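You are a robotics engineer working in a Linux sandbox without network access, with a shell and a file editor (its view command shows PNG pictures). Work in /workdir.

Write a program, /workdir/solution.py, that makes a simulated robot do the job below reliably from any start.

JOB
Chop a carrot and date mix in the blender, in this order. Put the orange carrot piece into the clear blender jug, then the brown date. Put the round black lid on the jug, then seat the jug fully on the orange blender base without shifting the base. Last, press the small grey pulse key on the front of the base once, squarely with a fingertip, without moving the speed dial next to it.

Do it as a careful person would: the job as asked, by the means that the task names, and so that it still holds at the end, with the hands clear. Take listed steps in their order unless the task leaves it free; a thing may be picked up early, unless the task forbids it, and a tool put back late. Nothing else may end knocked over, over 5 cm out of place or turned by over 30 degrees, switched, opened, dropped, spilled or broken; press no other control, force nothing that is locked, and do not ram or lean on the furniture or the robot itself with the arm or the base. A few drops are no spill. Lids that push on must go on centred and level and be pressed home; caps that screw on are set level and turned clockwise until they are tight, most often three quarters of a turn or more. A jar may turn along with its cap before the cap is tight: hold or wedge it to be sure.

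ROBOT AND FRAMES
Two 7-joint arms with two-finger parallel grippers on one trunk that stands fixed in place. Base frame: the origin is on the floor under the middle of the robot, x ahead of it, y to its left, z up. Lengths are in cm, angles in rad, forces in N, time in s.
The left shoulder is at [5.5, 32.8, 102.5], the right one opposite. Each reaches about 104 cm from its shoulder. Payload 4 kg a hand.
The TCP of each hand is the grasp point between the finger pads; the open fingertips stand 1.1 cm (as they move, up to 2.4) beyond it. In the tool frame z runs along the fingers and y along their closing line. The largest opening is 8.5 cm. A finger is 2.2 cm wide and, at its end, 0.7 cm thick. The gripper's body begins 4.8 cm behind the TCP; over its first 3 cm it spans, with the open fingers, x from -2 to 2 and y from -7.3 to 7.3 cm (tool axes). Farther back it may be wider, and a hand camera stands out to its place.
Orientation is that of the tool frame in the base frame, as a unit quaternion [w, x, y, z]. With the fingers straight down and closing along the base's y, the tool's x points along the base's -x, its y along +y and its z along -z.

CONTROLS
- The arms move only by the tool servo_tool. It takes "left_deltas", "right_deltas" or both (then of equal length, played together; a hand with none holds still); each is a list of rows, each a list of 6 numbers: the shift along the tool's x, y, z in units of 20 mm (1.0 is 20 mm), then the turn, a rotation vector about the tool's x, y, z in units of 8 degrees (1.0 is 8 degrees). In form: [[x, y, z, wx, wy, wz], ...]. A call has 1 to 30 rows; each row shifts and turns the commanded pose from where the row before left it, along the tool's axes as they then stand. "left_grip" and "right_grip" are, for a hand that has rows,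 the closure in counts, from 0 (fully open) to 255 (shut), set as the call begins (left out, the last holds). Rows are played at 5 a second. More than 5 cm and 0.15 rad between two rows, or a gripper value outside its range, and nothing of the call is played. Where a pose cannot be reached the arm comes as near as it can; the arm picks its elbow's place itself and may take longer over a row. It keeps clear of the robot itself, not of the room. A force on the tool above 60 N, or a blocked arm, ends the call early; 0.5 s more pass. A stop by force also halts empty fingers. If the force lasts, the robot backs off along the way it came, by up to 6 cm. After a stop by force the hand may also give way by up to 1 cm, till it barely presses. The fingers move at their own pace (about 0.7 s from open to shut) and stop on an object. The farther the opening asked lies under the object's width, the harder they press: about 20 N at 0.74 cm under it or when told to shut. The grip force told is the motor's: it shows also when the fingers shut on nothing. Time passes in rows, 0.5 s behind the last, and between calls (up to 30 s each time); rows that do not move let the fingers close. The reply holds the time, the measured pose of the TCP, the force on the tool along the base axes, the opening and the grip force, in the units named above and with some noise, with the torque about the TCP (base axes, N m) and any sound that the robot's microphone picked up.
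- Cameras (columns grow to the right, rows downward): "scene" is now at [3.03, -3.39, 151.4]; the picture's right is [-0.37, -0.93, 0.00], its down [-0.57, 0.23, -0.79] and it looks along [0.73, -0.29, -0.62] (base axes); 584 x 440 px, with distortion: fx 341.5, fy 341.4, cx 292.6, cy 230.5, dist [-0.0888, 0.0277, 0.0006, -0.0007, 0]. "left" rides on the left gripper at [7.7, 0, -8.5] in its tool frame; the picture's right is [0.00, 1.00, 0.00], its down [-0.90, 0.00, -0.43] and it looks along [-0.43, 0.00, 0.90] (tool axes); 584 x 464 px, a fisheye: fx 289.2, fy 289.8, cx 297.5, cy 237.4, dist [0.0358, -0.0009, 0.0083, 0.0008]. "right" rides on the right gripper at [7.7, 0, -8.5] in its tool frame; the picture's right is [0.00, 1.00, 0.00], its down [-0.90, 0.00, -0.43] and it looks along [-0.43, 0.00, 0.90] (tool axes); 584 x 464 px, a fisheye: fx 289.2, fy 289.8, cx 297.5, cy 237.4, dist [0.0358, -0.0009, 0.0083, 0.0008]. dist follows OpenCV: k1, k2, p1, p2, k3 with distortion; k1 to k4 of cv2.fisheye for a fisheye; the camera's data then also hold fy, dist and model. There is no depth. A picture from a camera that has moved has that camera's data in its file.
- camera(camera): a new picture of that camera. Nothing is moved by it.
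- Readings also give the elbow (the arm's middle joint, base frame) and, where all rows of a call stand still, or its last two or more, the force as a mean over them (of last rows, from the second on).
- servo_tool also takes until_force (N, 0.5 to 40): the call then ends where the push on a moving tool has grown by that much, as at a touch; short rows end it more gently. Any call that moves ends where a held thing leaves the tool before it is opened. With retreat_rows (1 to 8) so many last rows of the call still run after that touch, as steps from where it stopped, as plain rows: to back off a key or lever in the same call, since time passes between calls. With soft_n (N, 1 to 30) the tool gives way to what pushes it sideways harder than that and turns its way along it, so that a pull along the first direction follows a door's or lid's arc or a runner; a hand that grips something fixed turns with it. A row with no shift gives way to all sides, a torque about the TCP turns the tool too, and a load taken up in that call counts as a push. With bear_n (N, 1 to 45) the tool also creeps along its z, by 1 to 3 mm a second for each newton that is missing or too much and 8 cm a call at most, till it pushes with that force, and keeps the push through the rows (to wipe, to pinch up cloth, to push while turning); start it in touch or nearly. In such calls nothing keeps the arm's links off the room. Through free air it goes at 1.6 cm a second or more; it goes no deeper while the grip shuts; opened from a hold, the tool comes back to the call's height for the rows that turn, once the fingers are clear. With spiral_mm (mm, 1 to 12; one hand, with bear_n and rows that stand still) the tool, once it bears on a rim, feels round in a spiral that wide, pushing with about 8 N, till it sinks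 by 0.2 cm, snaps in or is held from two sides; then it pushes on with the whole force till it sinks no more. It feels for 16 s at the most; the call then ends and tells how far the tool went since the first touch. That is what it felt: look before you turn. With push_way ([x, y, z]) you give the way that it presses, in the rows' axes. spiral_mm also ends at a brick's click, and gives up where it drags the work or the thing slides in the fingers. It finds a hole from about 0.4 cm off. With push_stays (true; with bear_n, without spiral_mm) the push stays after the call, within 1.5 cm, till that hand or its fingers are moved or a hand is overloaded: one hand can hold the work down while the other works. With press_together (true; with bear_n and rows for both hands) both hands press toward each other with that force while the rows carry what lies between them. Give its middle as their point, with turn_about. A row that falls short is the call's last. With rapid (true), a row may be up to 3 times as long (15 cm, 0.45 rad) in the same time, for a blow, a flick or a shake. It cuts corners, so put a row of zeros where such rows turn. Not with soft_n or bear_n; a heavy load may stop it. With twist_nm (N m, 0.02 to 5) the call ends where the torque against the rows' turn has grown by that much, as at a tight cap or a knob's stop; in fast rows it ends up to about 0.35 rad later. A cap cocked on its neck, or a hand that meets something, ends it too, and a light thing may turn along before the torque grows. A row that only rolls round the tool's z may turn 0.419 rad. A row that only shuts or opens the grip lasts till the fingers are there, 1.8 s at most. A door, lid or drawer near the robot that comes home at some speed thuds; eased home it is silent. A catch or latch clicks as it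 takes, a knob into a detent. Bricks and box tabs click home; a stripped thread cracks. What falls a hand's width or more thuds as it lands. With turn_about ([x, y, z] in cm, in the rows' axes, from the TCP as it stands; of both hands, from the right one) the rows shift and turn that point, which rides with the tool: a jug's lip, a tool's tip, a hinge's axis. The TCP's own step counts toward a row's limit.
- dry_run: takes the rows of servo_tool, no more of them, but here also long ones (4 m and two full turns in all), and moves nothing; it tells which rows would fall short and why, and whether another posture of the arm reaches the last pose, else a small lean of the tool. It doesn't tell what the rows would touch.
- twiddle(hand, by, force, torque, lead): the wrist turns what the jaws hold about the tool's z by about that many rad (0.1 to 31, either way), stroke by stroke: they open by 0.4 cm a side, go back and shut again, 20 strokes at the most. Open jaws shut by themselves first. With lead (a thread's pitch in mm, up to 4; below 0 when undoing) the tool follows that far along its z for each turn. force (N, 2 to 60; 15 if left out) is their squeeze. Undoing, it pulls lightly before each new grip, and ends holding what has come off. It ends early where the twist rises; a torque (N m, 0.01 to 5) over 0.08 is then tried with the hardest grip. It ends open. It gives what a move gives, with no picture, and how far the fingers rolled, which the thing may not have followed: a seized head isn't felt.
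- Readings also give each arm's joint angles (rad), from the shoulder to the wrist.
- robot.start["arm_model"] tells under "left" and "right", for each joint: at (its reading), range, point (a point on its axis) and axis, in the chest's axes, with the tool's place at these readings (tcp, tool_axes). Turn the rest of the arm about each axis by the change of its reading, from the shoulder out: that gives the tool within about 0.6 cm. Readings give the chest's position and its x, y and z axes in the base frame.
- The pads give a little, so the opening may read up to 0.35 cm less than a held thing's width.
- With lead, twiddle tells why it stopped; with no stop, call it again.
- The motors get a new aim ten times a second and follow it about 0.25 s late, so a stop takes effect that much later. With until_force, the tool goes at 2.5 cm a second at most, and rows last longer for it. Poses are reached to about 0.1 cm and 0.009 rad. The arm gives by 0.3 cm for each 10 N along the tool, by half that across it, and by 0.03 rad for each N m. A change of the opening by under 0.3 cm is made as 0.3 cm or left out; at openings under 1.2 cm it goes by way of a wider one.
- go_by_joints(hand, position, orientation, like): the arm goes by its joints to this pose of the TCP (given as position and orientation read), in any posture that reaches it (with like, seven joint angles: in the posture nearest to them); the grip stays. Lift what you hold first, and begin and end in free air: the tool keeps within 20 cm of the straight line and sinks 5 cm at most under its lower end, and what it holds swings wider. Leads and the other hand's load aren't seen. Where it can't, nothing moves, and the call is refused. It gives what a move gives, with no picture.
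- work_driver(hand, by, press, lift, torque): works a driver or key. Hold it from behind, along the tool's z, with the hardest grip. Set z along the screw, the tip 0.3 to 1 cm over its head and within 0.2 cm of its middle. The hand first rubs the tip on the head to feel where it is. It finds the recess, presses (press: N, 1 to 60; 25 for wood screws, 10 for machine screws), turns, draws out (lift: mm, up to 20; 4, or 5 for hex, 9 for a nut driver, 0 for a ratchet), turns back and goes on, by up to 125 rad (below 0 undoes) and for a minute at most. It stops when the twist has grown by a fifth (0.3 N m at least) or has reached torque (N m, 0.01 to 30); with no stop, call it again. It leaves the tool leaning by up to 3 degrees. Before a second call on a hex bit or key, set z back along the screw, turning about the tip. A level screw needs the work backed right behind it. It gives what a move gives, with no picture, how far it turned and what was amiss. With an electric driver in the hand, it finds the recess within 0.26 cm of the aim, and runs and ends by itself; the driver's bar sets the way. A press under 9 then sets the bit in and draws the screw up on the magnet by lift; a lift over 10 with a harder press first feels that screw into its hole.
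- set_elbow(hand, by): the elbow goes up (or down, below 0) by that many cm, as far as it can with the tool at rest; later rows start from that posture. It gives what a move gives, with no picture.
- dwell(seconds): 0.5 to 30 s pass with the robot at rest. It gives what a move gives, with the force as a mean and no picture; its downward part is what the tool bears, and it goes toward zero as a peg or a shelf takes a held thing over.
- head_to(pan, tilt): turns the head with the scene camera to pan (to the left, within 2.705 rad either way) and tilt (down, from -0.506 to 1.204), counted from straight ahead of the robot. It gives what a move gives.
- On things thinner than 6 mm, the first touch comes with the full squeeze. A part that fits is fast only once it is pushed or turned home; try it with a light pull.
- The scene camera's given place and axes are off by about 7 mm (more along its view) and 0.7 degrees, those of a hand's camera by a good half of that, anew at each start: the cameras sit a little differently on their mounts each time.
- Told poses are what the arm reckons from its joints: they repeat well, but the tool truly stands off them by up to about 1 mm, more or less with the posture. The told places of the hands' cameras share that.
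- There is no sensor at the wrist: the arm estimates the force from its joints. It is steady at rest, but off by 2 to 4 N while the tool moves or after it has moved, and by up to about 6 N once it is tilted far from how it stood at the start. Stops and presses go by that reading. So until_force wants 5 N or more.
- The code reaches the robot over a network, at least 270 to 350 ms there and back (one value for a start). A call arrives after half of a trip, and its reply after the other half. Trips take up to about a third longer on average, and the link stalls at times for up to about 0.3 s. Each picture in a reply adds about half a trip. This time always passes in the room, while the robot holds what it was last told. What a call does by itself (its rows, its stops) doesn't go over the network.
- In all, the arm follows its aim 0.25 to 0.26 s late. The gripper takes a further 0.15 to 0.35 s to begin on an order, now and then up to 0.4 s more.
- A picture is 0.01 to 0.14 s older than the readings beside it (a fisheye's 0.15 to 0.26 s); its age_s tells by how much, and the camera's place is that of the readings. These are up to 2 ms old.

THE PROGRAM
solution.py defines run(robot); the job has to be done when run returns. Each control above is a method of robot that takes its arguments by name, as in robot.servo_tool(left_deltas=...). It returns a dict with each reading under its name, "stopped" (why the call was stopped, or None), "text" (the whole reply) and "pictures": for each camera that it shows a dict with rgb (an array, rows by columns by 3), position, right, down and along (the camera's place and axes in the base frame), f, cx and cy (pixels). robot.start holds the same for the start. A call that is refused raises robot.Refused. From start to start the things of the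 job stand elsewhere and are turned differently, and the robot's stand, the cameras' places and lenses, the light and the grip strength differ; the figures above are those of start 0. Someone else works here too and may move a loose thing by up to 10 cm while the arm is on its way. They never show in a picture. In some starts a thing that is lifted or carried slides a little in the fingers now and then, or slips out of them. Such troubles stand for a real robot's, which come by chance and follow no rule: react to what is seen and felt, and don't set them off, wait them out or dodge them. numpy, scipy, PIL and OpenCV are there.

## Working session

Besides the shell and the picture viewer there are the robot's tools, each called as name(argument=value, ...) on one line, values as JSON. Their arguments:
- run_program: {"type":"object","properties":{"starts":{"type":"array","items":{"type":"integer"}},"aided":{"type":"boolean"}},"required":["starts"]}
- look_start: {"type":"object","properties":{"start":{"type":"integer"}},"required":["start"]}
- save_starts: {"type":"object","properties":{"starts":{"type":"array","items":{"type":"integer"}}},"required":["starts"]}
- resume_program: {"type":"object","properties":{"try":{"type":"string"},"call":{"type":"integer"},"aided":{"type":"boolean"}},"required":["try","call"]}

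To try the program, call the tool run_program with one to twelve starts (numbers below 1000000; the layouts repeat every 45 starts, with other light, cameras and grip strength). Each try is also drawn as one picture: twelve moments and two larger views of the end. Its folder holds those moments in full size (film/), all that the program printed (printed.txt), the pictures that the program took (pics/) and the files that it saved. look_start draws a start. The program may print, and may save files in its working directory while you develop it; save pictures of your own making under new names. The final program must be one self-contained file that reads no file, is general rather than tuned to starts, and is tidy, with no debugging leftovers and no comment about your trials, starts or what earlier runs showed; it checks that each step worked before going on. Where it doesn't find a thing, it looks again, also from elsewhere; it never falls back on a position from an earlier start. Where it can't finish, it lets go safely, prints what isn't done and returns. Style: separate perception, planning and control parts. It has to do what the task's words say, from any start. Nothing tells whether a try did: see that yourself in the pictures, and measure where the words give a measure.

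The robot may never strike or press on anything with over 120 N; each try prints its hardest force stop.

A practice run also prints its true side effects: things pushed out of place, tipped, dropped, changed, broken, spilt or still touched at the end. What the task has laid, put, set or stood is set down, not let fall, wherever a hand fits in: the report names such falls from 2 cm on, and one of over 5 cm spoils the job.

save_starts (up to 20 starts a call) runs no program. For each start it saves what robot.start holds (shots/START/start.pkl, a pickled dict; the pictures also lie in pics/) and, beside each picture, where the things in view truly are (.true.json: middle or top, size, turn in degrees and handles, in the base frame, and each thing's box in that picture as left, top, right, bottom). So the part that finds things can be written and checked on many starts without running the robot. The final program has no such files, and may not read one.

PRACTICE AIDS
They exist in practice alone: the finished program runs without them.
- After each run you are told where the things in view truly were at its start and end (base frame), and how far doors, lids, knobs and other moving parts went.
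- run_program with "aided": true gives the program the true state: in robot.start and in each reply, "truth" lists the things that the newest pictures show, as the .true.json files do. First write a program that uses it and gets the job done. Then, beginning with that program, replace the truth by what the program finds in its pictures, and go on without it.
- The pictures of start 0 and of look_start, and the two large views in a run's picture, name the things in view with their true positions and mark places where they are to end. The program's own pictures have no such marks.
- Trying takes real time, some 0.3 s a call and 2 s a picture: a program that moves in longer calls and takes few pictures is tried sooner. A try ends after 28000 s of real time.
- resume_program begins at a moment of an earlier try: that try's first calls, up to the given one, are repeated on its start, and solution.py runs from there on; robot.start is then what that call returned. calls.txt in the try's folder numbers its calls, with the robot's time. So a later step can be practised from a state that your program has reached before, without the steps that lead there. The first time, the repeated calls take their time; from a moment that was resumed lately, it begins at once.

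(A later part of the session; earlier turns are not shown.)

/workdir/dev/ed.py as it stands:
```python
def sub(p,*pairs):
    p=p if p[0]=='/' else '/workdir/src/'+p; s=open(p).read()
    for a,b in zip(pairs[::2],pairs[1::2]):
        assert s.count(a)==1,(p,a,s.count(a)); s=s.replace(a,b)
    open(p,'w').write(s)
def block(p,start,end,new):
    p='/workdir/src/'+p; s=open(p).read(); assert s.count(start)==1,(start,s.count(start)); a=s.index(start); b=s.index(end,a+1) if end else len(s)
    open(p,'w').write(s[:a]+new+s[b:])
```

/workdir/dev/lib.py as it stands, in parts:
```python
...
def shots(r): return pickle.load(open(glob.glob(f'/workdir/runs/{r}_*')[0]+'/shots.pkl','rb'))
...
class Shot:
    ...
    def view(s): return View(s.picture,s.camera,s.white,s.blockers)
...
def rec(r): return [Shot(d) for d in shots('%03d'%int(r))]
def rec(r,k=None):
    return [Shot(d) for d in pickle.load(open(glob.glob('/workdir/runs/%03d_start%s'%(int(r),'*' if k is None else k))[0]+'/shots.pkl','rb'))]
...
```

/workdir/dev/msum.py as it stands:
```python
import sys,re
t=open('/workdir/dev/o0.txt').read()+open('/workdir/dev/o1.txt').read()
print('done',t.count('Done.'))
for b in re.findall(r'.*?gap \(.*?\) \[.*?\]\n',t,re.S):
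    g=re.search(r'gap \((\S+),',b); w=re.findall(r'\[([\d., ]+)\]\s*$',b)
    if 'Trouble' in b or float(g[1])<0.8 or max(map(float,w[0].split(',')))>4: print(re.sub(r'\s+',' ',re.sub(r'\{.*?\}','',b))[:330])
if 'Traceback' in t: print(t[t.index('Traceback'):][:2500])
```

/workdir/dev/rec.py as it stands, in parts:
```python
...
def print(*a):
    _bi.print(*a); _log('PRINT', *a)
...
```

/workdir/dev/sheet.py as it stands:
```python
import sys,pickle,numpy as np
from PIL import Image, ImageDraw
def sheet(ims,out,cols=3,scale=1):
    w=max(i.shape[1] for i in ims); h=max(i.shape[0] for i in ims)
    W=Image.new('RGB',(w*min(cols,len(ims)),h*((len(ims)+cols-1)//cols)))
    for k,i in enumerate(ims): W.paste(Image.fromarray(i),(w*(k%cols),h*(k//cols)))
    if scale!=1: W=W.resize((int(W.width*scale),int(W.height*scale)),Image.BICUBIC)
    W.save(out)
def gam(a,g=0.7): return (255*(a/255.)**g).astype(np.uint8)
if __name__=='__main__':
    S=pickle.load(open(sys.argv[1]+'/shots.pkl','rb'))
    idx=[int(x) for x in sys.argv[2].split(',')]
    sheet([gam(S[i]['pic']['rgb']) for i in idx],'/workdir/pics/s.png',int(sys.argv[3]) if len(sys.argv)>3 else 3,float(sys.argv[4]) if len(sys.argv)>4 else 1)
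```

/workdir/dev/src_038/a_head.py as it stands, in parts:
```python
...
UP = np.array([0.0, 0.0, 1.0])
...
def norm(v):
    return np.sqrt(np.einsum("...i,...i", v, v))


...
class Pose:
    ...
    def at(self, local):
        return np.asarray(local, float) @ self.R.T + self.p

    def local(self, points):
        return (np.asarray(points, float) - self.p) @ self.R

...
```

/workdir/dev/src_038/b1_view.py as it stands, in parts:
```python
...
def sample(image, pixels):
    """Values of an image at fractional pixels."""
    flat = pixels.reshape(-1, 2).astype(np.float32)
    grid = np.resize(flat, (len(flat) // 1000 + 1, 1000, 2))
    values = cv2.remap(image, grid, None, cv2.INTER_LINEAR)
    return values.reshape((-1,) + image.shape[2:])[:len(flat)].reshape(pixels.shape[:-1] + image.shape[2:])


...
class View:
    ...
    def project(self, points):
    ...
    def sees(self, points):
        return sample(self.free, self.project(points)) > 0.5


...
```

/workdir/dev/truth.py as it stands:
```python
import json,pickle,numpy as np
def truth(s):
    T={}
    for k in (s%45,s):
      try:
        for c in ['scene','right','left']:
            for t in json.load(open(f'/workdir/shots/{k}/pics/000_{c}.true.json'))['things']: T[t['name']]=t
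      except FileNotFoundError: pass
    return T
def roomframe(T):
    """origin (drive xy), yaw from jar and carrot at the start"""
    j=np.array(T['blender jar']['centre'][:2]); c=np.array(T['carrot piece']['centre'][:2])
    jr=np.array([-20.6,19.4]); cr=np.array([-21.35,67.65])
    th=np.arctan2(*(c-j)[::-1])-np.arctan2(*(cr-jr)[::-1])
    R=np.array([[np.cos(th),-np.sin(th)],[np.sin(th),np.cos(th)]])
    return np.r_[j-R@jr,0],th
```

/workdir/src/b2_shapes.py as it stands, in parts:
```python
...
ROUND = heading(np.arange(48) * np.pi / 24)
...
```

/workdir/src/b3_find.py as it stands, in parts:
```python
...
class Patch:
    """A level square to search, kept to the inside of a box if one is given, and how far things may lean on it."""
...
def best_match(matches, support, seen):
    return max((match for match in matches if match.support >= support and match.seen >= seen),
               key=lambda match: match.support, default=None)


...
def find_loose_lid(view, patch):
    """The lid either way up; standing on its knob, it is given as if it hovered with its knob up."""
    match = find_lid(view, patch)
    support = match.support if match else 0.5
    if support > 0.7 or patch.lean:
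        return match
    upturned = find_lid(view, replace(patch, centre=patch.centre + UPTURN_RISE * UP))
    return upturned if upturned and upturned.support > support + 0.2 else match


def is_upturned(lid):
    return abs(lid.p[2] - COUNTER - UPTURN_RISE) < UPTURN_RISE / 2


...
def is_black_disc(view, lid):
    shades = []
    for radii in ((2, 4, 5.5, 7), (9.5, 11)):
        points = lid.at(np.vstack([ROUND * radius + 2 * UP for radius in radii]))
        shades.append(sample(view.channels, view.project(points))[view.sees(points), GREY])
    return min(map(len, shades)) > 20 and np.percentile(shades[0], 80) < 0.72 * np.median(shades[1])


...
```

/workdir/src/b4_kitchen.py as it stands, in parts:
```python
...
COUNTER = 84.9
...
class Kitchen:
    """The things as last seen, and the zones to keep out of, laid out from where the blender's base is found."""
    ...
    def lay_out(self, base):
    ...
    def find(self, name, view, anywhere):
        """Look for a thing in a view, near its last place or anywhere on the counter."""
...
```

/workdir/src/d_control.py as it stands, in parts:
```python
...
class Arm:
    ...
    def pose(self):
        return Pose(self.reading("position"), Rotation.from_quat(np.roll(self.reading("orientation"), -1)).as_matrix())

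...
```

run_program(starts=[20,26,15,33,42,35,9,28], aided=true)

```text
start 20: the program ran to its end; ended at 394 s after 148 calls; force stops 0; side effects: none; picture: runs/040_start20/film.png
truly, at the start (base frame, cm): carrot piece middle [54.8, 13.2, 86.3], turned -174.0 degrees; blender jar middle [60.4, -34.8, 97.5], turned 141.0 degrees; date middle [62.9, 6.2, 85.8], turned -140.0 degrees; blender lid middle [59.6, -11.1, 87.5], turned -174.0 degrees; blender jar mouth top [61.8, -33.0, 109.9], turned 141.0 degrees; blender drive top [82.8, -52.0, 101.5], turned -84.0 degrees; blender speed dial middle [71.5, -51.0, 95.7], turned to 0.0 degrees (shut 0.0, open 100.0); blender beater middle [61.8, -33.0, 88.0], turned to -0.0 degrees (shut 0.0, open 360.0); faceted water tumbler middle [62.4, 52.1, 93.8], turned -174.0 degrees; 20 litre water bottle middle [12.3, -65.2, 111.0], turned -174.0 degrees; faceted water tumbler middle [71.5, 47.9, 93.8], turned -174.0 degrees; 10 litre water bottle middle [34.3, -74.0, 108.0], turned -174.0 degrees; faceted water tumbler middle [63.7, 62.1, 93.8], turned -174.0 degrees; juicer switch middle [75.3, -27.8, 91.5], turned to -0.0 degrees (shut 0.0, open 44.0)
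truly, at the end (base frame, cm): carrot piece middle [84.4, -53.7, 105.0], turned 146.0 degrees; blender jar middle [81.2, -53.8, 114.0], turned 145.0 degrees; date middle [86.0, -50.1, 104.2], turned -62.0 degrees; blender lid middle [82.5, -51.7, 127.8], turned 171.0 degrees; blender jar mouth top [82.5, -51.9, 126.5], turned 145.0 degrees; blender pulse key middle [72.8, -57.1, 96.4], slid to -0.0 (shut 0.0, open 0.4); blender speed dial middle [71.5, -51.0, 95.7], turned to 0.0 degrees (shut 0.0, open 100.0); juicer switch middle [75.3, -27.8, 91.5], turned to -0.0 degrees (shut 0.0, open 44.0); blender beater middle [82.5, -51.9, 104.5], turned to 3353.2 degrees (shut 0.0, open 360.0); centrifugal juicer middle [80.2, -18.8, 102.9], turned -84.0 degrees; faceted water tumbler middle [62.4, 52.1, 93.8], turned -174.0 degrees; blender middle [82.7, -52.0, 93.9], turned -84.0 degrees; faceted water tumbler middle [71.5, 47.9, 93.8], turned -174.0 degrees; faceted water tumbler middle [63.7, 62.1, 93.8], turned -174.0 degrees; small pail middle [78.0, -73.6, 103.0], turned -174.0 degrees; steel table spoon middle [75.9, 0.6, 94.1], turned 78.0 degrees
truly, parts that move: blender speed dial turns from 0 (shut) to 100 (open) degrees: 0 at the start, 0 to 0 on the way, 0 at the end; blender beater turns from 0 (shut) to 360 (open) degrees: -0 at the start, -0 to 3362.6 on the way, 3353.2 at the end; juicer switch turns from 0 (shut) to 44 (open) degrees: -0 at the start, -0 to -0 on the way, -0 at the end; tin low cupboard door turns from 0 (shut) to 100 (open) degrees: 0 at the start, 0 to 0 on the way, 0 at the end; blender pulse key slides from 0 (shut) to 4 (open) mm: -0 at the start, -0 to 4 on the way, -0 at the end
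INJECT lid drop, off 7.7
Trouble: the lid slipped out of the fingers.
FLIP
Done.
t 393 real 671 cpu 42 pics 33

start 26: the program ran to its end; ended at 778 s after 336 calls; force stops 0; side effects: blender lid on the floor; blender lid was dropped, not set down; picture: runs/040_start26/film.png
truly, at the start (base frame, cm): carrot piece middle [51.1, -37.5, 86.3], turned 139.0 degrees; blender jar middle [20.1, -74.5, 97.5], turned 94.0 degrees; date middle [58.2, -43.9, 85.8], turned -136.0 degrees; blender lid middle [36.8, -57.7, 87.5], turned 139.0 degrees; blender jar mouth top [22.4, -74.3, 109.9], turned 94.0 degrees; blender drive top [23.0, -102.6, 101.5], turned -131.0 degrees; blender speed dial middle [16.0, -93.7, 95.7], turned to 0.0 degrees (shut 0.0, open 100.0); steel table spoon middle [56.9, -55.3, 94.1], turned -41.0 degrees; steel table spoon middle [63.0, -53.9, 94.1], turned -113.0 degrees; steel table spoon middle [56.5, -61.5, 94.1], turned 31.0 degrees; steel table spoon middle [66.1, -59.2, 94.0], turned 175.0 degrees; cutlery basket middle [61.0, -58.8, 91.5], turned 139.0 degrees; steel table spoon middle [62.1, -63.8, 94.0], turned 103.0 degrees; faceted water tumbler middle [87.8, -25.8, 93.8], turned 139.0 degrees; faceted water tumbler middle [84.7, -16.3, 93.8], turned 139.0 degrees
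truly, at the end (base frame, cm): carrot piece middle [22.0, -71.3, 89.9], turned 28.0 degrees; blender jar middle [20.1, -74.5, 97.5], turned 94.0 degrees; date middle [24.0, -71.8, 88.3], turned -108.0 degrees; blender jar mouth top [22.4, -74.3, 109.9], turned 94.0 degrees; blender drive top [23.0, -102.6, 101.5], turned -131.0 degrees; steel table spoon middle [56.5, -61.5, 94.1], turned 31.0 degrees; centrifugal juicer middle [45.3, -77.9, 102.9], turned -131.0 degrees; steel table spoon middle [56.9, -55.3, 94.1], turned -41.0 degrees; steel table spoon middle [62.1, -63.8, 94.0], turned 103.0 degrees; juicer switch middle [35.5, -80.6, 91.5], turned to -0.0 degrees (shut 0.0, open 44.0); cutlery basket middle [61.0, -58.8, 91.5], turned 139.0 degrees; steel table spoon middle [63.0, -53.9, 94.1], turned -113.0 degrees; steel table spoon middle [66.1, -59.2, 94.0], turned 175.0 degrees; centrifugal juicer cord middle [62.9, -82.1, 93.5]; centrifugal juicer plug middle [66.0, -83.0, 114.0], turned -131.0 degrees; blender middle [22.9, -102.6, 93.9], turned -131.0 degrees
truly, parts that move: blender speed dial turns from 0 (shut) to 100 (open) degrees: 0 at the start, 0 to 0 on the way, 0 at the end; tin low cupboard door turns from 0 (shut) to 100 (open) degrees: 0 at the start, 0 to 0 on the way, 0 at the end; juicer switch turns from 0 (shut) to 44 (open) degrees: -0 at the start, -0 to -0 on the way, -0 at the end; blender beater turns from 0 (shut) to 360 (open) degrees: -0 at the start, -65.1 to -0 on the way, -65.1 at the end; blender pulse key slides from 0 (shut) to 4 (open) mm: -0 at the start, -0 to -0 on the way, -0 at the end
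INJECT lid drop, off 8.3
Trouble: the lid slipped out of the fingers.
Trouble: neither arm finds room for it.
Trouble: neither arm finds room for it.
Trouble: neither arm finds room for it.
Trouble: neither arm finds room for it.
Trouble: neither arm finds room for it.
Trouble: neither arm finds room for it.
Trouble: neither arm finds room for it.
Not done: put the lid on; seat the jug on the base; press the pulse key; take the hand away.
t 776 real 1271 cpu 179 pics 158

start 15: the program ran to its end; ended at 244 s after 112 calls; force stops 0; side effects: blender lid on the floor; blender lid was dropped, not set down; blender lid was let fall 20 cm into its place; picture: runs/040_start15/film.png
truly, at the start (base frame, cm): carrot piece middle [37.7, 43.7, 86.3], turned -140.0 degrees; blender jar middle [69.5, 7.4, 97.5], turned 175.0 degrees; date middle [51.7, 39.6, 85.8], turned -104.0 degrees; blender lid middle [55.4, 26.4, 87.5], turned -140.0 degrees; blender jar mouth top [69.7, 9.7, 109.9], turned 175.0 degrees; blender drive top [97.8, 6.0, 101.5], turned -50.0 degrees; blender pulse key middle [92.4, -3.9, 96.4], slid to -0.0 (shut 0.0, open 0.4); blender speed dial middle [87.9, 0.4, 95.7], turned to 0.0 degrees (shut 0.0, open 100.0); 20 litre water bottle middle [47.2, -44.9, 111.0], turned -140.0 degrees; steel table spoon middle [56.1, 46.7, 94.1], turned 40.0 degrees; 10 litre water bottle middle [70.3, -39.7, 108.0], turned -140.0 degrees; steel table spoon middle [55.7, 52.9, 94.1], turned -32.0 degrees; steel table spoon middle [62.2, 45.3, 94.1], turned 112.0 degrees; dish liquid bottle middle [30.3, -51.4, 102.9], turned -110.0 degrees; cutlery basket middle [60.2, 50.2, 91.5], turned -140.0 degrees; steel table spoon middle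 [65.3, 50.6, 94.0], turned -176.0 degrees
truly, at the end (base frame, cm): carrot piece middle [67.3, 11.1, 88.5], turned -11.0 degrees; blender jar middle [69.5, 7.4, 97.5], turned 175.0 degrees; date middle [71.3, 12.4, 87.6], turned 6.0 degrees; blender lid middle [41.8, 29.7, 2.6], turned 42.0 degrees; blender jar mouth top [69.6, 9.7, 109.9], turned 175.0 degrees; blender drive top [97.8, 6.0, 101.5], turned -50.0 degrees; blender pulse key middle [92.4, -3.9, 96.4], slid to -0.0 (shut 0.0, open 0.4); blender speed dial middle [87.9, 0.4, 95.7], turned to 0.0 degrees (shut 0.0, open 100.0); steel table spoon middle [65.3, 50.6, 94.0], turned -176.0 degrees; steel table spoon middle [61.4, 55.2, 94.0], turned -104.0 degrees; steel table spoon middle [62.2, 45.3, 94.1], turned 112.0 degrees; centrifugal juicer plug middle [84.9, 51.5, 114.0], turned -50.0 degrees; steel table spoon middle [55.7, 52.9, 94.1], turned -32.0 degrees; steel table spoon middle [56.1, 46.7, 94.1], turned 40.0 degrees; cutlery basket middle [60.2, 50.2, 91.5], turned -140.0 degrees; centrifugal juicer cord middle [83.6, 48.5, 93.5]
truly, parts that move: blender pulse key slides from 0 (shut) to 4 (open) mm: -0 at the start, -0 to -0 on the way, -0 at the end; blender speed dial turns from 0 (shut) to 100 (open) degrees: 0 at the start, 0 to 0 on the way, 0 at the end; tin low cupboard door turns from 0 (shut) to 100 (open) degrees: 0 at the start, 0 to 0 on the way, 0 at the end; juicer switch turns from 0 (shut) to 44 (open) degrees: -0 at the start, -0 to -0 on the way, -0 at the end; blender beater turns from 0 (shut) to 360 (open) degrees: -0 at the start, -0 to 76.5 on the way, 40.6 at the end
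INJECT lid drop, off 7.5
Trouble: the lid slipped out of the fingers.
Trouble: neither arm finds room for it.
Trouble: neither arm finds room for it.
Trouble: neither arm finds room for it.
Trouble: neither arm finds room for it.
Trouble: neither arm finds room for it.
Trouble: neither arm finds room for it.
Trouble: neither arm finds room for it.
Not done: put the lid on; seat the jug on the base; press the pulse key; take the hand away.
t 243 real 446 cpu 58 pics 52

start 33: the program ran to its end; ended at 311 s after 126 calls; force stops 0; side effects: none; picture: runs/040_start33/film.png
truly, at the start (base frame, cm): carrot piece middle [61.1, 12.8, 86.3], turned -173.0 degrees; blender jar middle [67.5, -35.1, 97.5], turned 142.0 degrees; date middle [67.5, 9.1, 85.8], turned 10.0 degrees; blender lid middle [66.3, -11.4, 87.5], turned -173.0 degrees; blender jar mouth top [68.9, -33.3, 109.9], turned 142.0 degrees; blender drive top [90.2, -51.9, 101.5], turned -83.0 degrees; blender pulse key middle [80.2, -57.1, 96.4], slid to -0.0 (shut 0.0, open 0.4); blender speed dial middle [78.9, -51.0, 95.7], turned to 0.0 degrees (shut 0.0, open 100.0); 20 litre water bottle middle [19.8, -66.2, 111.0], turned -173.0 degrees; blender beater middle [68.9, -33.3, 88.0], turned to -0.0 degrees (shut 0.0, open 360.0); faceted water tumbler middle [68.2, 51.9, 93.8], turned -173.0 degrees; 10 litre water bottle middle [42.0, -74.7, 108.0], turned -173.0 degrees
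truly, at the end (base frame, cm): carrot piece middle [90.8, -49.4, 105.0], turned -108.0 degrees; blender jar middle [88.6, -53.9, 114.0], turned 145.0 degrees; date middle [86.9, -50.1, 104.5], turned -103.0 degrees; blender lid middle [89.7, -52.0, 127.8], turned -160.0 degrees; blender jar mouth top [89.8, -52.0, 126.5], turned 145.0 degrees; blender pulse key middle [80.2, -57.1, 96.4], slid to -0.0 (shut 0.0, open 0.4); blender speed dial middle [78.9, -51.0, 95.7], turned to 0.0 degrees (shut 0.0, open 100.0); juicer switch middle [82.3, -27.8, 91.5], turned to -0.0 degrees (shut 0.0, open 44.0); blender beater middle [89.8, -52.0, 104.5], turned to 44.6 degrees (shut 0.0, open 360.0); centrifugal juicer middle [87.0, -18.8, 102.9], turned -83.0 degrees; blender middle [90.1, -51.9, 93.9], turned -83.0 degrees; faceted water tumbler middle [68.2, 51.9, 93.8], turned -173.0 degrees; steel table spoon middle [82.4, 0.5, 94.1], turned 79.0 degrees; small pail middle [85.6, -73.6, 103.0], turned -173.0 degrees; 10 litre water bottle middle [42.0, -74.7, 108.0], turned -173.0 degrees
truly, parts that move: blender pulse key slides from 0 (shut) to 4 (open) mm: -0 at the start, -0 to 4 on the way, -0 at the end; blender speed dial turns from 0 (shut) to 100 (open) degrees: 0 at the start, 0 to 0 on the way, 0 at the end; blender beater turns from 0 (shut) to 360 (open) degrees: -0 at the start, -0 to 47.7 on the way, 44.6 at the end; juicer switch turns from 0 (shut) to 44 (open) degrees: -0 at the start, -0 to -0 on the way, -0 at the end
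INJECT lid drop, off 8.0
Trouble: the lid slipped out of the fingers.
Done.
t 311 real 545 cpu 31 pics 34

start 42: the program ran to its end; ended at 426 s after 153 calls; force stops 0; side effects: none; picture: runs/040_start42/film.png
truly, at the start (base frame, cm): carrot piece middle [52.6, -35.8, 86.3], turned 138.0 degrees; blender jar middle [21.1, -72.4, 97.5], turned 93.0 degrees; date middle [48.6, -48.8, 85.8], turned -93.0 degrees; blender lid middle [36.5, -54.6, 87.5], turned 144.0 degrees; blender drive top [23.6, -100.5, 101.5], turned -132.0 degrees; blender speed dial middle [16.7, -91.5, 95.7], turned to 0.0 degrees (shut 0.0, open 100.0); steel table spoon middle [64.2, -52.4, 94.1], turned -114.0 degrees; steel table spoon middle [57.6, -59.9, 94.1], turned 30.0 degrees; cutlery basket middle [62.1, -57.2, 91.5], turned 138.0 degrees; steel table spoon middle [63.2, -62.3, 94.0], turned 102.0 degrees
truly, at the end (base frame, cm): carrot piece middle [26.0, -99.0, 105.7], turned -145.0 degrees; blender jar middle [21.6, -99.7, 114.0], turned 65.0 degrees; date middle [23.4, -96.8, 104.3], turned 180.0 degrees; blender lid middle [23.8, -100.7, 127.8], turned 93.0 degrees; blender drive top [23.6, -100.5, 101.5], turned -132.0 degrees; blender pulse key middle [13.1, -96.6, 96.4], slid to -0.0 (shut 0.0, open 0.4); blender speed dial middle [16.7, -91.5, 95.7], turned to 0.0 degrees (shut 0.0, open 100.0); blender beater middle [23.6, -100.6, 104.5], turned to 6918.6 degrees (shut 0.0, open 360.0); blender middle [23.5, -100.5, 93.9], turned -132.0 degrees; juicer switch middle [36.3, -78.6, 91.5], turned to -0.0 degrees (shut 0.0, open 44.0); small pail middle [4.4, -111.6, 103.0], turned 138.0 degrees; 10 litre water bottle middle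 [-25.5, -79.7, 108.0], turned 138.0 degrees; centrifugal juicer middle [46.2, -76.1, 102.9], turned -132.0 degrees
truly, parts that move: blender speed dial turns from 0 (shut) to 100 (open) degrees: 0 at the start, 0 to 0 on the way, 0 at the end; blender beater turns from 0 (shut) to 360 (open) degrees: -0 at the start, -155.4 to 6918.6 on the way, 6918.6 at the end; juicer switch turns from 0 (shut) to 44 (open) degrees: -0 at the start, -0 to -0 on the way, -0 at the end; blender pulse key slides from 0 (shut) to 4 (open) mm: -0 at the start, -0 to 4 on the way, -0 at the end; tin low cupboard door turns from 0 (shut) to 100 (open) degrees: 0 at the start, 0 to 0 on the way, 0 at the end
Trouble: the fingers missed the lid.
INJECT lid drop, off 7.6
Trouble: the lid slipped out of the fingers.
Done.
t 425 real 730 cpu 59 pics 36

start 35: the program ran to its end; ended at 196 s after 86 calls; force stops 0; side effects: blender lid on the floor; blender lid was dropped, not set down; picture: runs/040_start35/film.png
truly, at the start (base frame, cm): carrot piece middle [27.2, 49.5, 86.3], turned -128.0 degrees; blender jar middle [65.6, 20.2, 97.5], turned -173.0 degrees; date middle [25.5, 56.5, 85.8], turned -130.0 degrees; blender lid middle [48.0, 36.1, 87.5], turned -128.0 degrees; blender jar mouth top [65.3, 22.4, 109.9], turned -173.0 degrees; blender drive top [93.6, 24.4, 101.5], turned -38.0 degrees; blender pulse key middle [90.2, 13.7, 96.4], slid to -0.0 (shut 0.0, open 0.4); blender speed dial middle [85.0, 17.0, 95.7], turned to 0.0 degrees (shut 0.0, open 100.0); 20 litre water bottle middle [54.1, -35.5, 111.0], turned -128.0 degrees; dish liquid bottle middle [38.8, -45.1, 102.9], turned -98.0 degrees; steel table spoon middle [44.7, 56.0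, 94.1], turned 52.0 degrees; steel table spoon middle [50.9, 55.9, 94.1], turned 124.0 degrees; steel table spoon middle [43.1, 62.1, 94.1], turned -20.0 degrees; steel table spoon middle [53.0, 61.7, 94.0], turned -164.0 degrees; cutlery basket middle [48.0, 60.3, 91.5], turned -128.0 degrees; centrifugal juicer middle [67.8, 45.5, 102.9], turned -38.0 degrees
truly, at the end (base frame, cm): 
truly, parts that move: blender pulse key slides from 0 (shut) to 4 (open) mm: -0 at the start, -0 to -0 on the way, -0 at the end; blender speed dial turns from 0 (shut) to 100 (open) degrees: 0 at the start, 0 to 0 on the way, 0 at the end; juicer switch turns from 0 (shut) to 44 (open) degrees: -0 at the start, -0 to -0 on the way, -0 at the end; blender beater turns from 0 (shut) to 360 (open) degrees: -0 at the start, -21.6 to -0 on the way, -21 at the end
INJECT lid drop, off 8.0
Trouble: the lid slipped out of the fingers.
Trouble: neither arm finds room for it.
Trouble: neither arm finds room for it.
Trouble: neither arm finds room for it.
Trouble: neither arm finds room for it.
Trouble: neither arm finds room for it.
Trouble: neither arm finds room for it.
Trouble: neither arm finds room for it.
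Not done: put the lid on; seat the jug on the base; press the pulse key; take the hand away.
t 195 real 369 cpu 45 pics 39

start 9: the program ran to its end; ended at 672 s after 297 calls; force stops 0; side effects: blender lid on the floor; blender lid was dropped, not set down; picture: runs/040_start9/film.png
truly, at the start (base frame, cm): carrot piece middle [55.9, 1.4, 86.3], turned -179.0 degrees; blender jar middle [57.5, -46.9, 97.5], turned 136.0 degrees; date middle [62.9, 0.0, 85.8], turned -73.0 degrees; blender lid middle [58.7, -23.3, 87.5], turned -179.0 degrees; faceted water tumbler middle [66.7, 39.6, 93.8], turned -179.0 degrees; blender beater middle [59.1, -45.3, 88.0], turned to -0.0 degrees (shut 0.0, open 360.0); faceted water tumbler middle [68.8, 49.4, 93.8], turned -179.0 degrees; faceted water tumbler middle [75.4, 34.6, 93.8], turned -179.0 degrees; juicer switch middle [73.0, -41.2, 91.5], turned to -0.0 degrees (shut 0.0, open 44.0)
truly, at the end (base frame, cm): carrot piece middle [59.2, -42.1, 89.9], turned -100.0 degrees; blender jar middle [57.6, -46.9, 97.5], turned 136.0 degrees; blender lid middle [28.1, 59.4, 2.6], turned 11.0 degrees; blender jar mouth top [59.2, -45.3, 109.9], turned 136.0 degrees; blender drive top [78.5, -65.9, 101.5], turned -89.0 degrees; blender speed dial middle [67.3, -63.9, 95.7], turned to 0.0 degrees (shut 0.0, open 100.0); faceted water tumbler middle [68.8, 49.4, 93.8], turned -179.0 degrees; faceted water tumbler middle [66.7, 39.6, 93.8], turned -179.0 degrees; steel table spoon middle [72.1, -8.0, 94.1], turned 1.0 degrees; steel table spoon middle [75.7, -3.0, 94.1], turned -71.0 degrees; faceted water tumbler middle [78.7, 50.4, 93.8], turned -179.0 degrees; faceted water tumbler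 middle [75.4, 34.6, 93.8], turned -179.0 degrees; cutlery basket middle [77.4, -7.9, 91.5], turned -179.0 degrees; round glass drainer middle [74.5, 43.0, 94.4], turned -179.0 degrees; steel table spoon middle [75.9, -12.9, 94.1], turned 73.0 degrees; steel table spoon middle [81.6, -4.8, 94.0], turned -143.0 degrees
truly, parts that move: blender beater turns from 0 (shut) to 360 (open) degrees: -0 at the start, -7 to -0 on the way, -7 at the end; juicer switch turns from 0 (shut) to 44 (open) degrees: -0 at the start, -0 to -0 on the way, -0 at the end; blender pulse key slides from 0 (shut) to 4 (open) mm: -0 at the start, -0 to -0 on the way, -0 at the end; blender speed dial turns from 0 (shut) to 100 (open) degrees: 0 at the start, 0 to 0 on the way, 0 at the end; tin low cupboard door turns from 0 (shut) to 100 (open) degrees: 0 at the start, 0 to 0 on the way, 0 at the end; end high cupboard door turns from 0 (shut) to 100 (open) degrees: 0 at the start, 0 to 0 on the way, 0 at the end
INJECT lid drop, off 8.4
Trouble: the lid slipped out of the fingers.
Trouble: neither arm finds room for it.
Trouble: neither arm finds room for it.
Trouble: neither arm finds room for it.
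Trouble: neither arm finds room for it.
Trouble: neither arm finds room for it.
Trouble: neither arm finds room for it.
Trouble: neither arm finds room for it.
Not done: put the lid on; seat the jug on the base; press the pulse key; take the hand away.
t 670 real 1075 cpu 139 pics 134

start 28: the program ran to its end; ended at 589 s after 261 calls; force stops 0; side effects: blender lid on the floor; blender lid was dropped, not set down; picture: runs/040_start28/film.png
truly, at the start (base frame, cm): carrot piece middle [57.1, 2.5, 86.3], turned 176.0 degrees; blender jar middle [54.8, -45.7, 97.5], turned 131.0 degrees; date middle [66.2, 5.2, 85.8], turned 115.0 degrees; blender lid middle [57.9, -22.3, 87.5], turned 176.0 degrees; blender pulse key middle [63.4, -69.7, 96.4], slid to -0.0 (shut 0.0, open 0.4); blender beater middle [56.5, -44.2, 88.0], turned to -0.0 degrees (shut 0.0, open 360.0); faceted water tumbler middle [71.1, 39.7, 93.8], turned 176.0 degrees; juicer switch middle [70.7, -41.3, 91.5], turned to -0.0 degrees (shut 0.0, open 44.0); faceted water tumbler middle [74.0, 49.2, 93.8], turned 176.0 degrees; centrifugal juicer middle [77.0, -33.2, 102.9], turned -94.0 degrees
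truly, at the end (base frame, cm): carrot piece middle [54.2, -44.6, 88.5], turned -10.0 degrees; blender jar middle [54.8, -45.7, 97.5], turned 131.0 degrees; blender lid middle [29.0, 5.2, 5.0], turned 80.0 degrees; blender speed dial middle [63.2, -63.5, 95.7], turned to 0.0 degrees (shut 0.0, open 100.0); steel table spoon middle [72.5, -8.2, 94.1], turned -4.0 degrees; steel table spoon middle [76.5, -3.5, 94.1], turned -76.0 degrees; cutlery basket middle [77.8, -8.5, 91.5], turned 176.0 degrees; steel table spoon middle [75.9, -13.4, 94.1], turned 68.0 degrees; steel table spoon middle [82.2, -5.8, 94.0], turned -148.0 degrees; steel table spoon middle [81.8, -11.8, 94.0], turned 140.0 degrees; faceted water tumbler middle [79.3, 34.0, 93.8], turned 176.0 degrees; faceted water tumbler middle [71.1, 39.7, 93.8], turned 176.0 degrees; faceted water tumbler middle [74.0, 49.2, 93.8], turned 176.0 degrees
truly, parts that move: blender pulse key slides from 0 (shut) to 4 (open) mm: -0 at the start, -0 to -0 on the way, -0 at the end; blender beater turns from 0 (shut) to 360 (open) degrees: -0 at the start, -58 to -0 on the way, -53.7 at the end; juicer switch turns from 0 (shut) to 44 (open) degrees: -0 at the start, -0 to -0 on the way, -0 at the end; blender speed dial turns from 0 (shut) to 100 (open) degrees: 0 at the start, 0 to 0 on the way, 0 at the end
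Trouble: the lid slipped out of the fingers.
INJECT lid drop, off 7.9
Trouble: the lid slipped out of the fingers.
Trouble: neither arm finds room for it.
Trouble: neither arm finds room for it.
Trouble: neither arm finds room for it.
Trouble: neither arm finds room for it.
Trouble: neither arm finds room for it.
Trouble: neither arm finds room for it.
Not done: put the lid on; seat the jug on the base; press the pulse key; take the hand away.
t 587 real 1077 cpu 115 pics 106
```

```bash
cd /workdir; for k in 35 15 26 9 28; do echo == $k; awk '/INJECT/{f=1} f' runs/040_start$k/log.txt | grep 'see .* lid s' | awk '{ $1="";$2="";$3=""; print}' | cut -c1-90 | awk 'NR<=5 || NR%12==0'; done; tail -12 runs/040_start35/log.txt | cut -c1-150; grep -n -B8 'lid slipped' runs/040_start28/log.txt | head -12 | cut -c1-170
```

```text
== 35
   s lid s0.77 n35 at [16.2 57.3 0.1] yaw 0 tilt 0.0
   s lid s0.76 n37 at [16.3 57.3 -0. ] yaw 0 tilt 0.0
   s lid s0.76 n37 at [16.2 57.4 0. ] yaw 0 tilt 0.0
   s lid s0.73 n37 at [16.3 57.3 -0. ] yaw 0 tilt 0.0
   s lid s0.73 n37 at [16.2 57.4 0. ] yaw 0 tilt 0.0
   s lid s0.78 n37 at [16.3 57.3 -0. ] yaw 0 tilt 0.0
== 15
   s lid s0.81 n48 err [29.53 31.35 84.93]
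   s lid s0.80 n48 err [29.7 31.36 84.95]
   s lid s0.79 n48 err [29.71 31.38 84.94]
   s lid s0.75 n48 err [29.5 31.42 84.89]
   s lid s0.77 n48 err [29.61 31.35 84.94]
   s lid s0.69 n48 err [29.48 31.41 84.89]
== 26
   r lid s0.60 n25 at [ 7.6 45.8 0.1] yaw 0 tilt 0.0
   s lid s0.88 n32 at [17.9 58.8 1.6] yaw 0 tilt 0.0
   s lid s0.71 n48 at [20. 59.4 -0. ] yaw 0 tilt 0.0
== 9
   r lid s0.50 n41 err [ 56.05 -60.26 84.86]
   s lid s0.66 n38 err [ 66.37 -66.64 84.91]
   s lid s0.74 n48 err [ 64.34 -66.89 86.46]
   s lid s0.64 n37 at [17.2 58.1 0. ] yaw 0 tilt 0.0
   r lid s0.55 n22 err [ 56.59 -78.83 84.91]
== 28
   s lid s0.78 n34 err [ 64.91 -14.03 83.87]
   r lid s0.59 n22 err [ 57.87 -25.87 82.29]
   r lid s0.67 n21 err [ 57.31 -26.25 82.42]
   s lid s0.71 n21 err [ 64.38 -14.34 83.97]
   s lid s0.65 n23 err [ 66.24 -14.5 82.47]
  189       see 36 s jug s0.80 n164 at [-19.   20.6   0.2] yaw -83 tilt 0.0
  189       see 36 s lid s0.70 n37 at [16.2 57.4  0. ] yaw 0 tilt 0.0
  189 plan L cost 0.11 (0.09) lead 1 route None yaw 38 pitch 76 [-0.42  0.69  0.11  0.75  0.15  1.58  2.08]
  195    L servo 2  [11.2 53.4 23.7] F [-0.9  0.2 -0.2] w 8.51
  195 PIC 37 left eye [ 3.7 47.8 29.9]
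  195 PIC 38 scene eye [-71.8  59.2  66.2]
  195       see 38 s base s0.95 n168 at [ 0.2 -0.8 -0.3] yaw 51 tilt 0.0
  195       see 38 s jug s0.80 n164 at [-19.   20.6   0.2] yaw -83 tilt 0.0
  195       see 38 s lid s0.76 n37 at [16.2 57.4  0.1] yaw 0 tilt 0.0
  195 PRINT Trouble: neither arm finds room for it.
  195 PRINT Not done: put the lid on; seat the jug on the base; press the pulse key; take the hand away.
  195 PRINT t 195 real 369 cpu 45 pics 39
89-  106    R servo 8  [-21.1  43.7  12.9] F [ 0.9 -0.7  1. ] w 2.55
90-  109    R servo 7 _grip=0 [-21.1  43.7  12.9] F [ 0.5 -0.9  0.9] w 8.5
91-  109 PIC 13 right eye [-16.7  43.   24.2]
92-  109       see 13 r jug s0.71 n72 nohandle err [ 0.16  0.1  -0.02] 1deg
93-  109       see 13 r lid s0.90 n48 err [0.03 0.18 0.12]
94-  115    R servo 18 force=8.0 [-18.7  43.1   5.5] F [-0.3  0.4  0.6] w 8.5
95-  118    R servo 7 _grip=255 [-18.7  43.1   5.6] F [-0.2 -0.1  2.3] w 5.88
96-  120    R servo 5  [-18.7  43.2  10.4] F [-0.5  0.7 -2.5] w 4.48 !! stopped in row 5 (right hand): the held thing left the tool; the commanded pose is now the measure
97:  120 PRINT Trouble: the lid slipped out of the fingers.
--
108-  138    R servo 8  [-18.6  43.1  29.7] F [ 0.6  0.2 -0.3] w 5.84
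109-  141    R servo 7  [-16.5  50.2  35.3] F [ 0.7  0.1 -0.2] w 5.84
```

View /workdir/runs/040_start35/film.png

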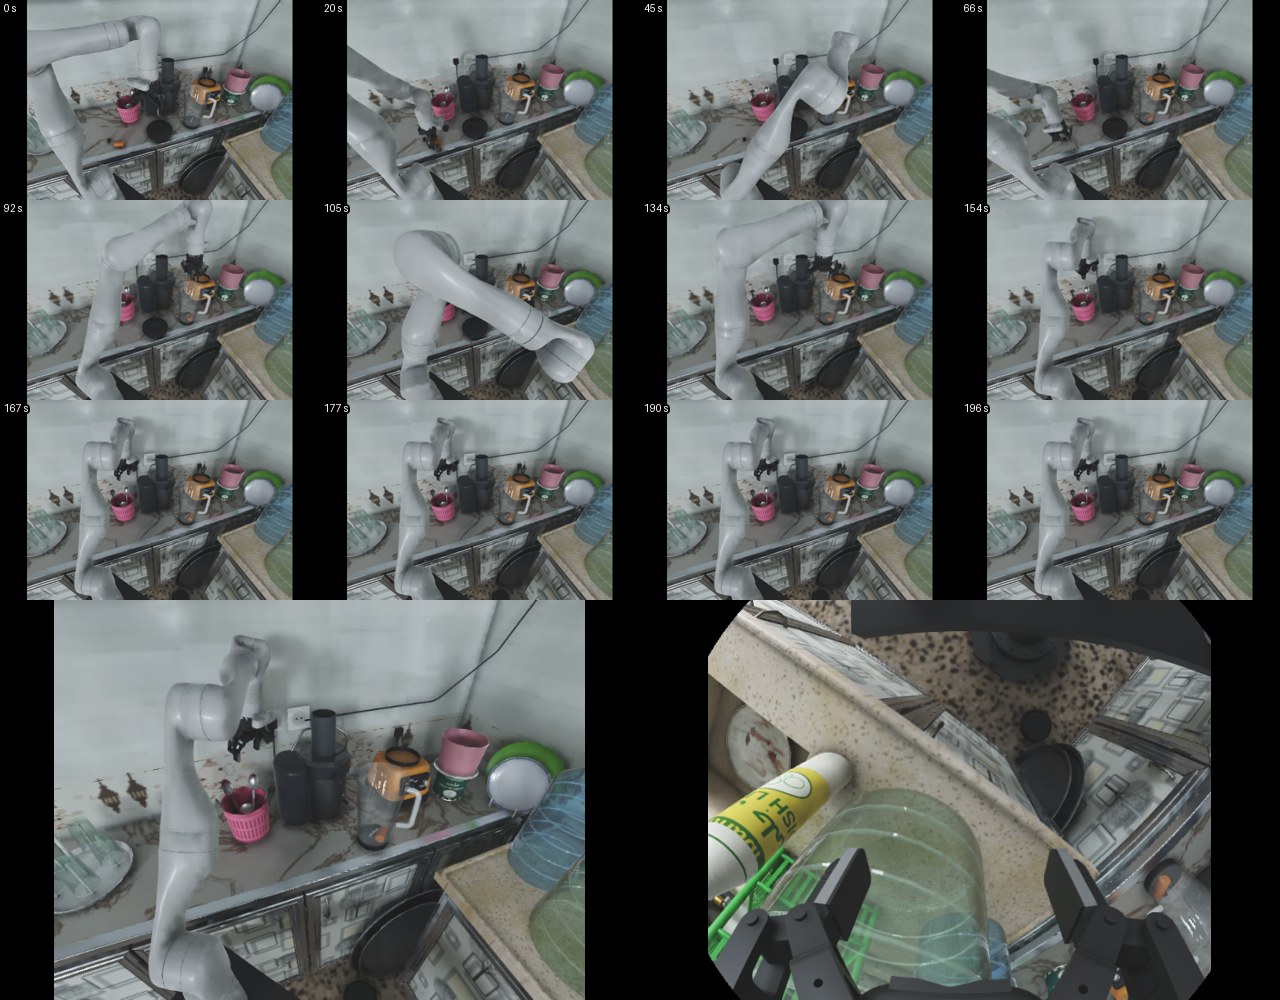

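```bash
cd /workdir && cat > dev/t43.py <<'E'
from lib import *
def col(view,lid):
    pts=lid.at(np.vstack([ROUND*r+2*UP for r in (2,4,5.5,7)])); c=sample(view.rgb,view.project(pts))[view.sees(pts)]
    if len(c)<20: return None
    m=np.median(c,0); return m, np.ptp(m)/m.mean(), np.ptp(m)
true=[];false=[]
for d in sorted(glob.glob('/workdir/runs/0[234][0-9]_start*')):
    if not os.path.exists(d+'/shots.pkl'): continue
    r,k=d.split('/')[-1].split('_start'); S=rec(r,k)
    for i,s in enumerate(S):
        if i+1>=len(S) or 'lid' not in S[i+1].things or s.frame is None: continue
        P=S[i+1].things['lid']
        if 'lid' in s.things and norm(s.things['lid'].p-P.p)<1e-6 and not (s.cam=='scene' and i%3==0): continue
        v=s.view
        if not is_black_disc(v,P): continue
        l=s.frame.local(P.p); c=col(v,P)
        if c: (false if l[0]>3 else true).append((round(c[1],2),round(c[2]),r,k,i,s.cam,l.round(),c[0].round()))
true.sort(key=lambda x:-x[0]); false.sort(key=lambda x:x[0])
print(len(true),len(false))
for t in true[:6]: print(*t)
print()
for t in false[::max(1,len(false)//16)]: print(*t)
E
dev/py t43.py
```

```text
375 56
0.15 4 022 15 10 left [-19.  43.   0.] [27. 28. 31.]
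0.15 4 040 15 11 left [-18.  43.  -0.] [27. 29. 32.]
0.14 4 025 15 10 left [-19.  43.   0.] [26. 27. 30.]
0.14 5 030 106 9 right [-19.  43.   0.] [29. 31. 34.]
0.14 5 031 33 28 left [-20.  43.   0.] [32. 34. 37.]
0.14 4 040 15 10 left [-18.  43.  -0.] [27. 29. 32.]

0.26 15 040 9 97 right [ 7. 46.  0.] [67. 52. 57.]
0.37 13 040 28 52 right [ 9. 46.  0.] [43. 30. 34.]
0.41 11 040 9 121 right [ 9. 55.  0.] [35. 24. 26.]
0.42 17 040 15 27 scene [16. 59.  0.] [50. 33. 39.]
0.44 19 040 15 36 scene [16. 59. -0.] [53. 34. 41.]
0.45 19 040 15 33 scene [16. 59.  0.] [53. 34. 41.]
0.45 19 040 15 46 scene [16. 59.  0.] [53. 34. 40.]
0.46 20 040 28 25 right [ 9. 46. -0.] [54. 35. 40.]
0.47 16 040 26 134 right [ 8. 46.  0.] [42. 27. 31.]
0.49 21 039 20 35 scene [16. 58.  0.] [56. 34. 41.]
0.51 23 040 9 51 scene [17. 58.  0.] [58. 36. 41.]
0.54 27 040 28 62 scene [15. 58.  2.] [65. 38. 45.]
0.55 28 040 28 63 scene [17. 58.  0.] [66. 39. 46.]
0.57 28 039 450521 21 scene [18. 59.  0.] [66. 37. 44.]
0.58 28 040 35 30 scene [16. 57.  0.] [64. 36. 44.]
0.59 28 040 35 23 scene [16. 57. -0.] [64. 36. 44.]
0.59 28 040 35 33 scene [16. 57.  0.] [63. 36. 43.]
0.6 28 040 35 27 scene [16. 57.  0.] [64. 35. 43.]
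0.61 29 040 35 18 scene [16. 57.  0.] [66. 36. 44.]
```

```bash
cd /workdir && cat >> dev/t43.py <<'E'
print('true red/green',sorted(round(t[-1][0]/t[-1][1],2) for t in true)[-6:],'false',sorted(round(t[-1][0]/t[-1][1],2) for t in false)[:4])
E
dev/py t43.py | tail -1; cat > dev/p17.py <<'E'
from ed import *
block('b3_find.py','def is_black_disc','def top_view','''def is_black_disc(view, lid):
    """Whether what shows at this pose is much darker than all around it, and not a dark red."""
    rings = (lid.at(np.vstack([ROUND * radius + 2 * UP for radius in radii])) for radii in ((2, 4, 5.5, 7), (9.5, 11)))
    inside, around = (sample(view.rgb, view.project(points))[view.sees(points)] for points in rings)
    if min(len(inside), len(around)) <= 20:
        return False
    red, green, _ = np.median(inside, 0)
    return red < 1.2 * green + 2 and np.percentile(inside.mean(1), 80) < 0.72 * np.median(around.mean(1))


''')
E
dev/py p17.py; cat > dev/t44.py <<'E'
from lib import *
import time
part=int(sys.argv[1]); n=dict(ok=0,miss=0,wrong=0,false=0,none=0); t0=time.time()
dirs=sorted(glob.glob('/workdir/runs/02[69]_start*')+glob.glob('/workdir/runs/039_start*')+glob.glob('/workdir/runs/040_start*'))[part::2]
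for d in dirs:
    r,k=d.split('/')[-1].split('_start'); S=rec(r,k); frame=S[-1].frame
    for i,s in enumerate(S):
        if 'lid' not in s.loose or (i>30 and i%3) or (s.step in('carrot','date') and i%2): continue
        K=Kitchen(); K.lay_out(frame); v=s.view; m=K.find('lid',v,True)
        t=s.T.get('blender lid'); c=t and np.array(t['centre']); there=bool(t) and 86<c[2]<92
        if m is None: key='miss' if there and v.sees(c+7.9*ROUND).mean()>.8 else 'none'
        elif not there or norm((m.pose.p-c)[:2])>6: key='false'
        else: key='ok' if is_upturned(m.pose)==(t['tilt']>90) else 'wrong'
        n[key]+=1
        if key in('miss','wrong','false') and (r,k)!=('039','20'): print(key,r,k,i,s.cam,t and t['tilt'],m and (frame.local(m.pose.p).round(),round(m.support,2),m.seen),t and round(norm(c-v.eye)))
print(n,time.time()-t0)
E
(dev/py t44.py 0 > /tmp/o0 2>&1 & dev/py t44.py 1 > /tmp/o1 2>&1; wait); cat /tmp/o0 /tmp/o1 | sed 's/np\.[a-z0-9]*//g' | head -40
```

```text
true red/green [np.float32(1.06), np.float32(1.09), np.float32(1.09), np.float32(1.09), np.float32(1.09), np.float32(1.09)] false [np.float32(1.29), np.float32(1.41), np.float32(1.41), np.float32(1.42)]
miss 026 27 8 left 0 None 35
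miss 026 31 10 right 0 None 38
miss 029 435 16 right 0 None 38
false 039 6 0 scene 0 (array([14., 57., -0.]), (0.78), (21)) 85
wrong 039 6 6 scene 180 (array([-13.,  47.,  -0.]), (0.86), (48)) 87
wrong 040 15 0 scene 0 (array([-19.,  43.,   2.]), (0.85), (48)) 86
{'ok': 156, 'miss': 20, 'wrong': 3, 'false': 2, 'none': 109} 70.96690702438354
miss 026 3 2 left 0 None 73
miss 026 9 2 left 0 None 72
miss 029 287 16 right 0 None 39
false 029 482 2 left 0 (array([13., 42., -0.]), (0.5), (20)) 62
wrong 029 98 6 right 0 (array([-20.,  42.,   2.]), (0.71), (23)) 31
miss 029 98 8 right 0 None 31
wrong 039 700912 7 scene 179 (array([-22.,  59.,   0.]), (0.76), (48)) 82
wrong 040 20 10 right 0 (array([-20.,  42.,   2.]), (0.75), (24)) 31
wrong 040 20 14 scene 180 (array([-17.,  45.,   0.]), (0.9), (48)) 85
miss 040 9 2 left 0 None 72
{'ok': 140, 'miss': 5, 'wrong': 4, 'false': 1, 'none': 166} 81.45079755783081
```

```bash
cd /workdir && cat > dev/p18.py <<'E'
from ed import *
sub('b3_find.py','''    return upturned if upturned and upturned.support > support + 0.2 else match''','''    return (upturned and best_match([upturned], support + 0.2, 2 / 3 * len(ROUND))) or match''')
E
dev/py p18.py; cat > dev/t45.py <<'E'
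from lib import *
L=pickle.load(open('/tmp/lids.pkl','rb')); bad=0;n=0
for o in L:
    if o[4]>40: continue
    s=Shot.__new__(Shot); s.__dict__.update(o[7]); m=find_loose_lid(s.view,Patch(np.r_[o[6][:2]+[1.3,-.9],COUNTER],14)); n+=1
    if m is None or is_upturned(m.pose)!=(o[5]>90): bad+=1; print(o[:6],m and (m.support,m.seen))
print(n,bad)
E
dev/py t45.py; sh dev/mall.sh >/dev/null; python dev/msum.py | tail -5 | cut -c1-200
```

```text
('037', '450521', 46, 'right', 32, 180) None
111 1
done 45
```

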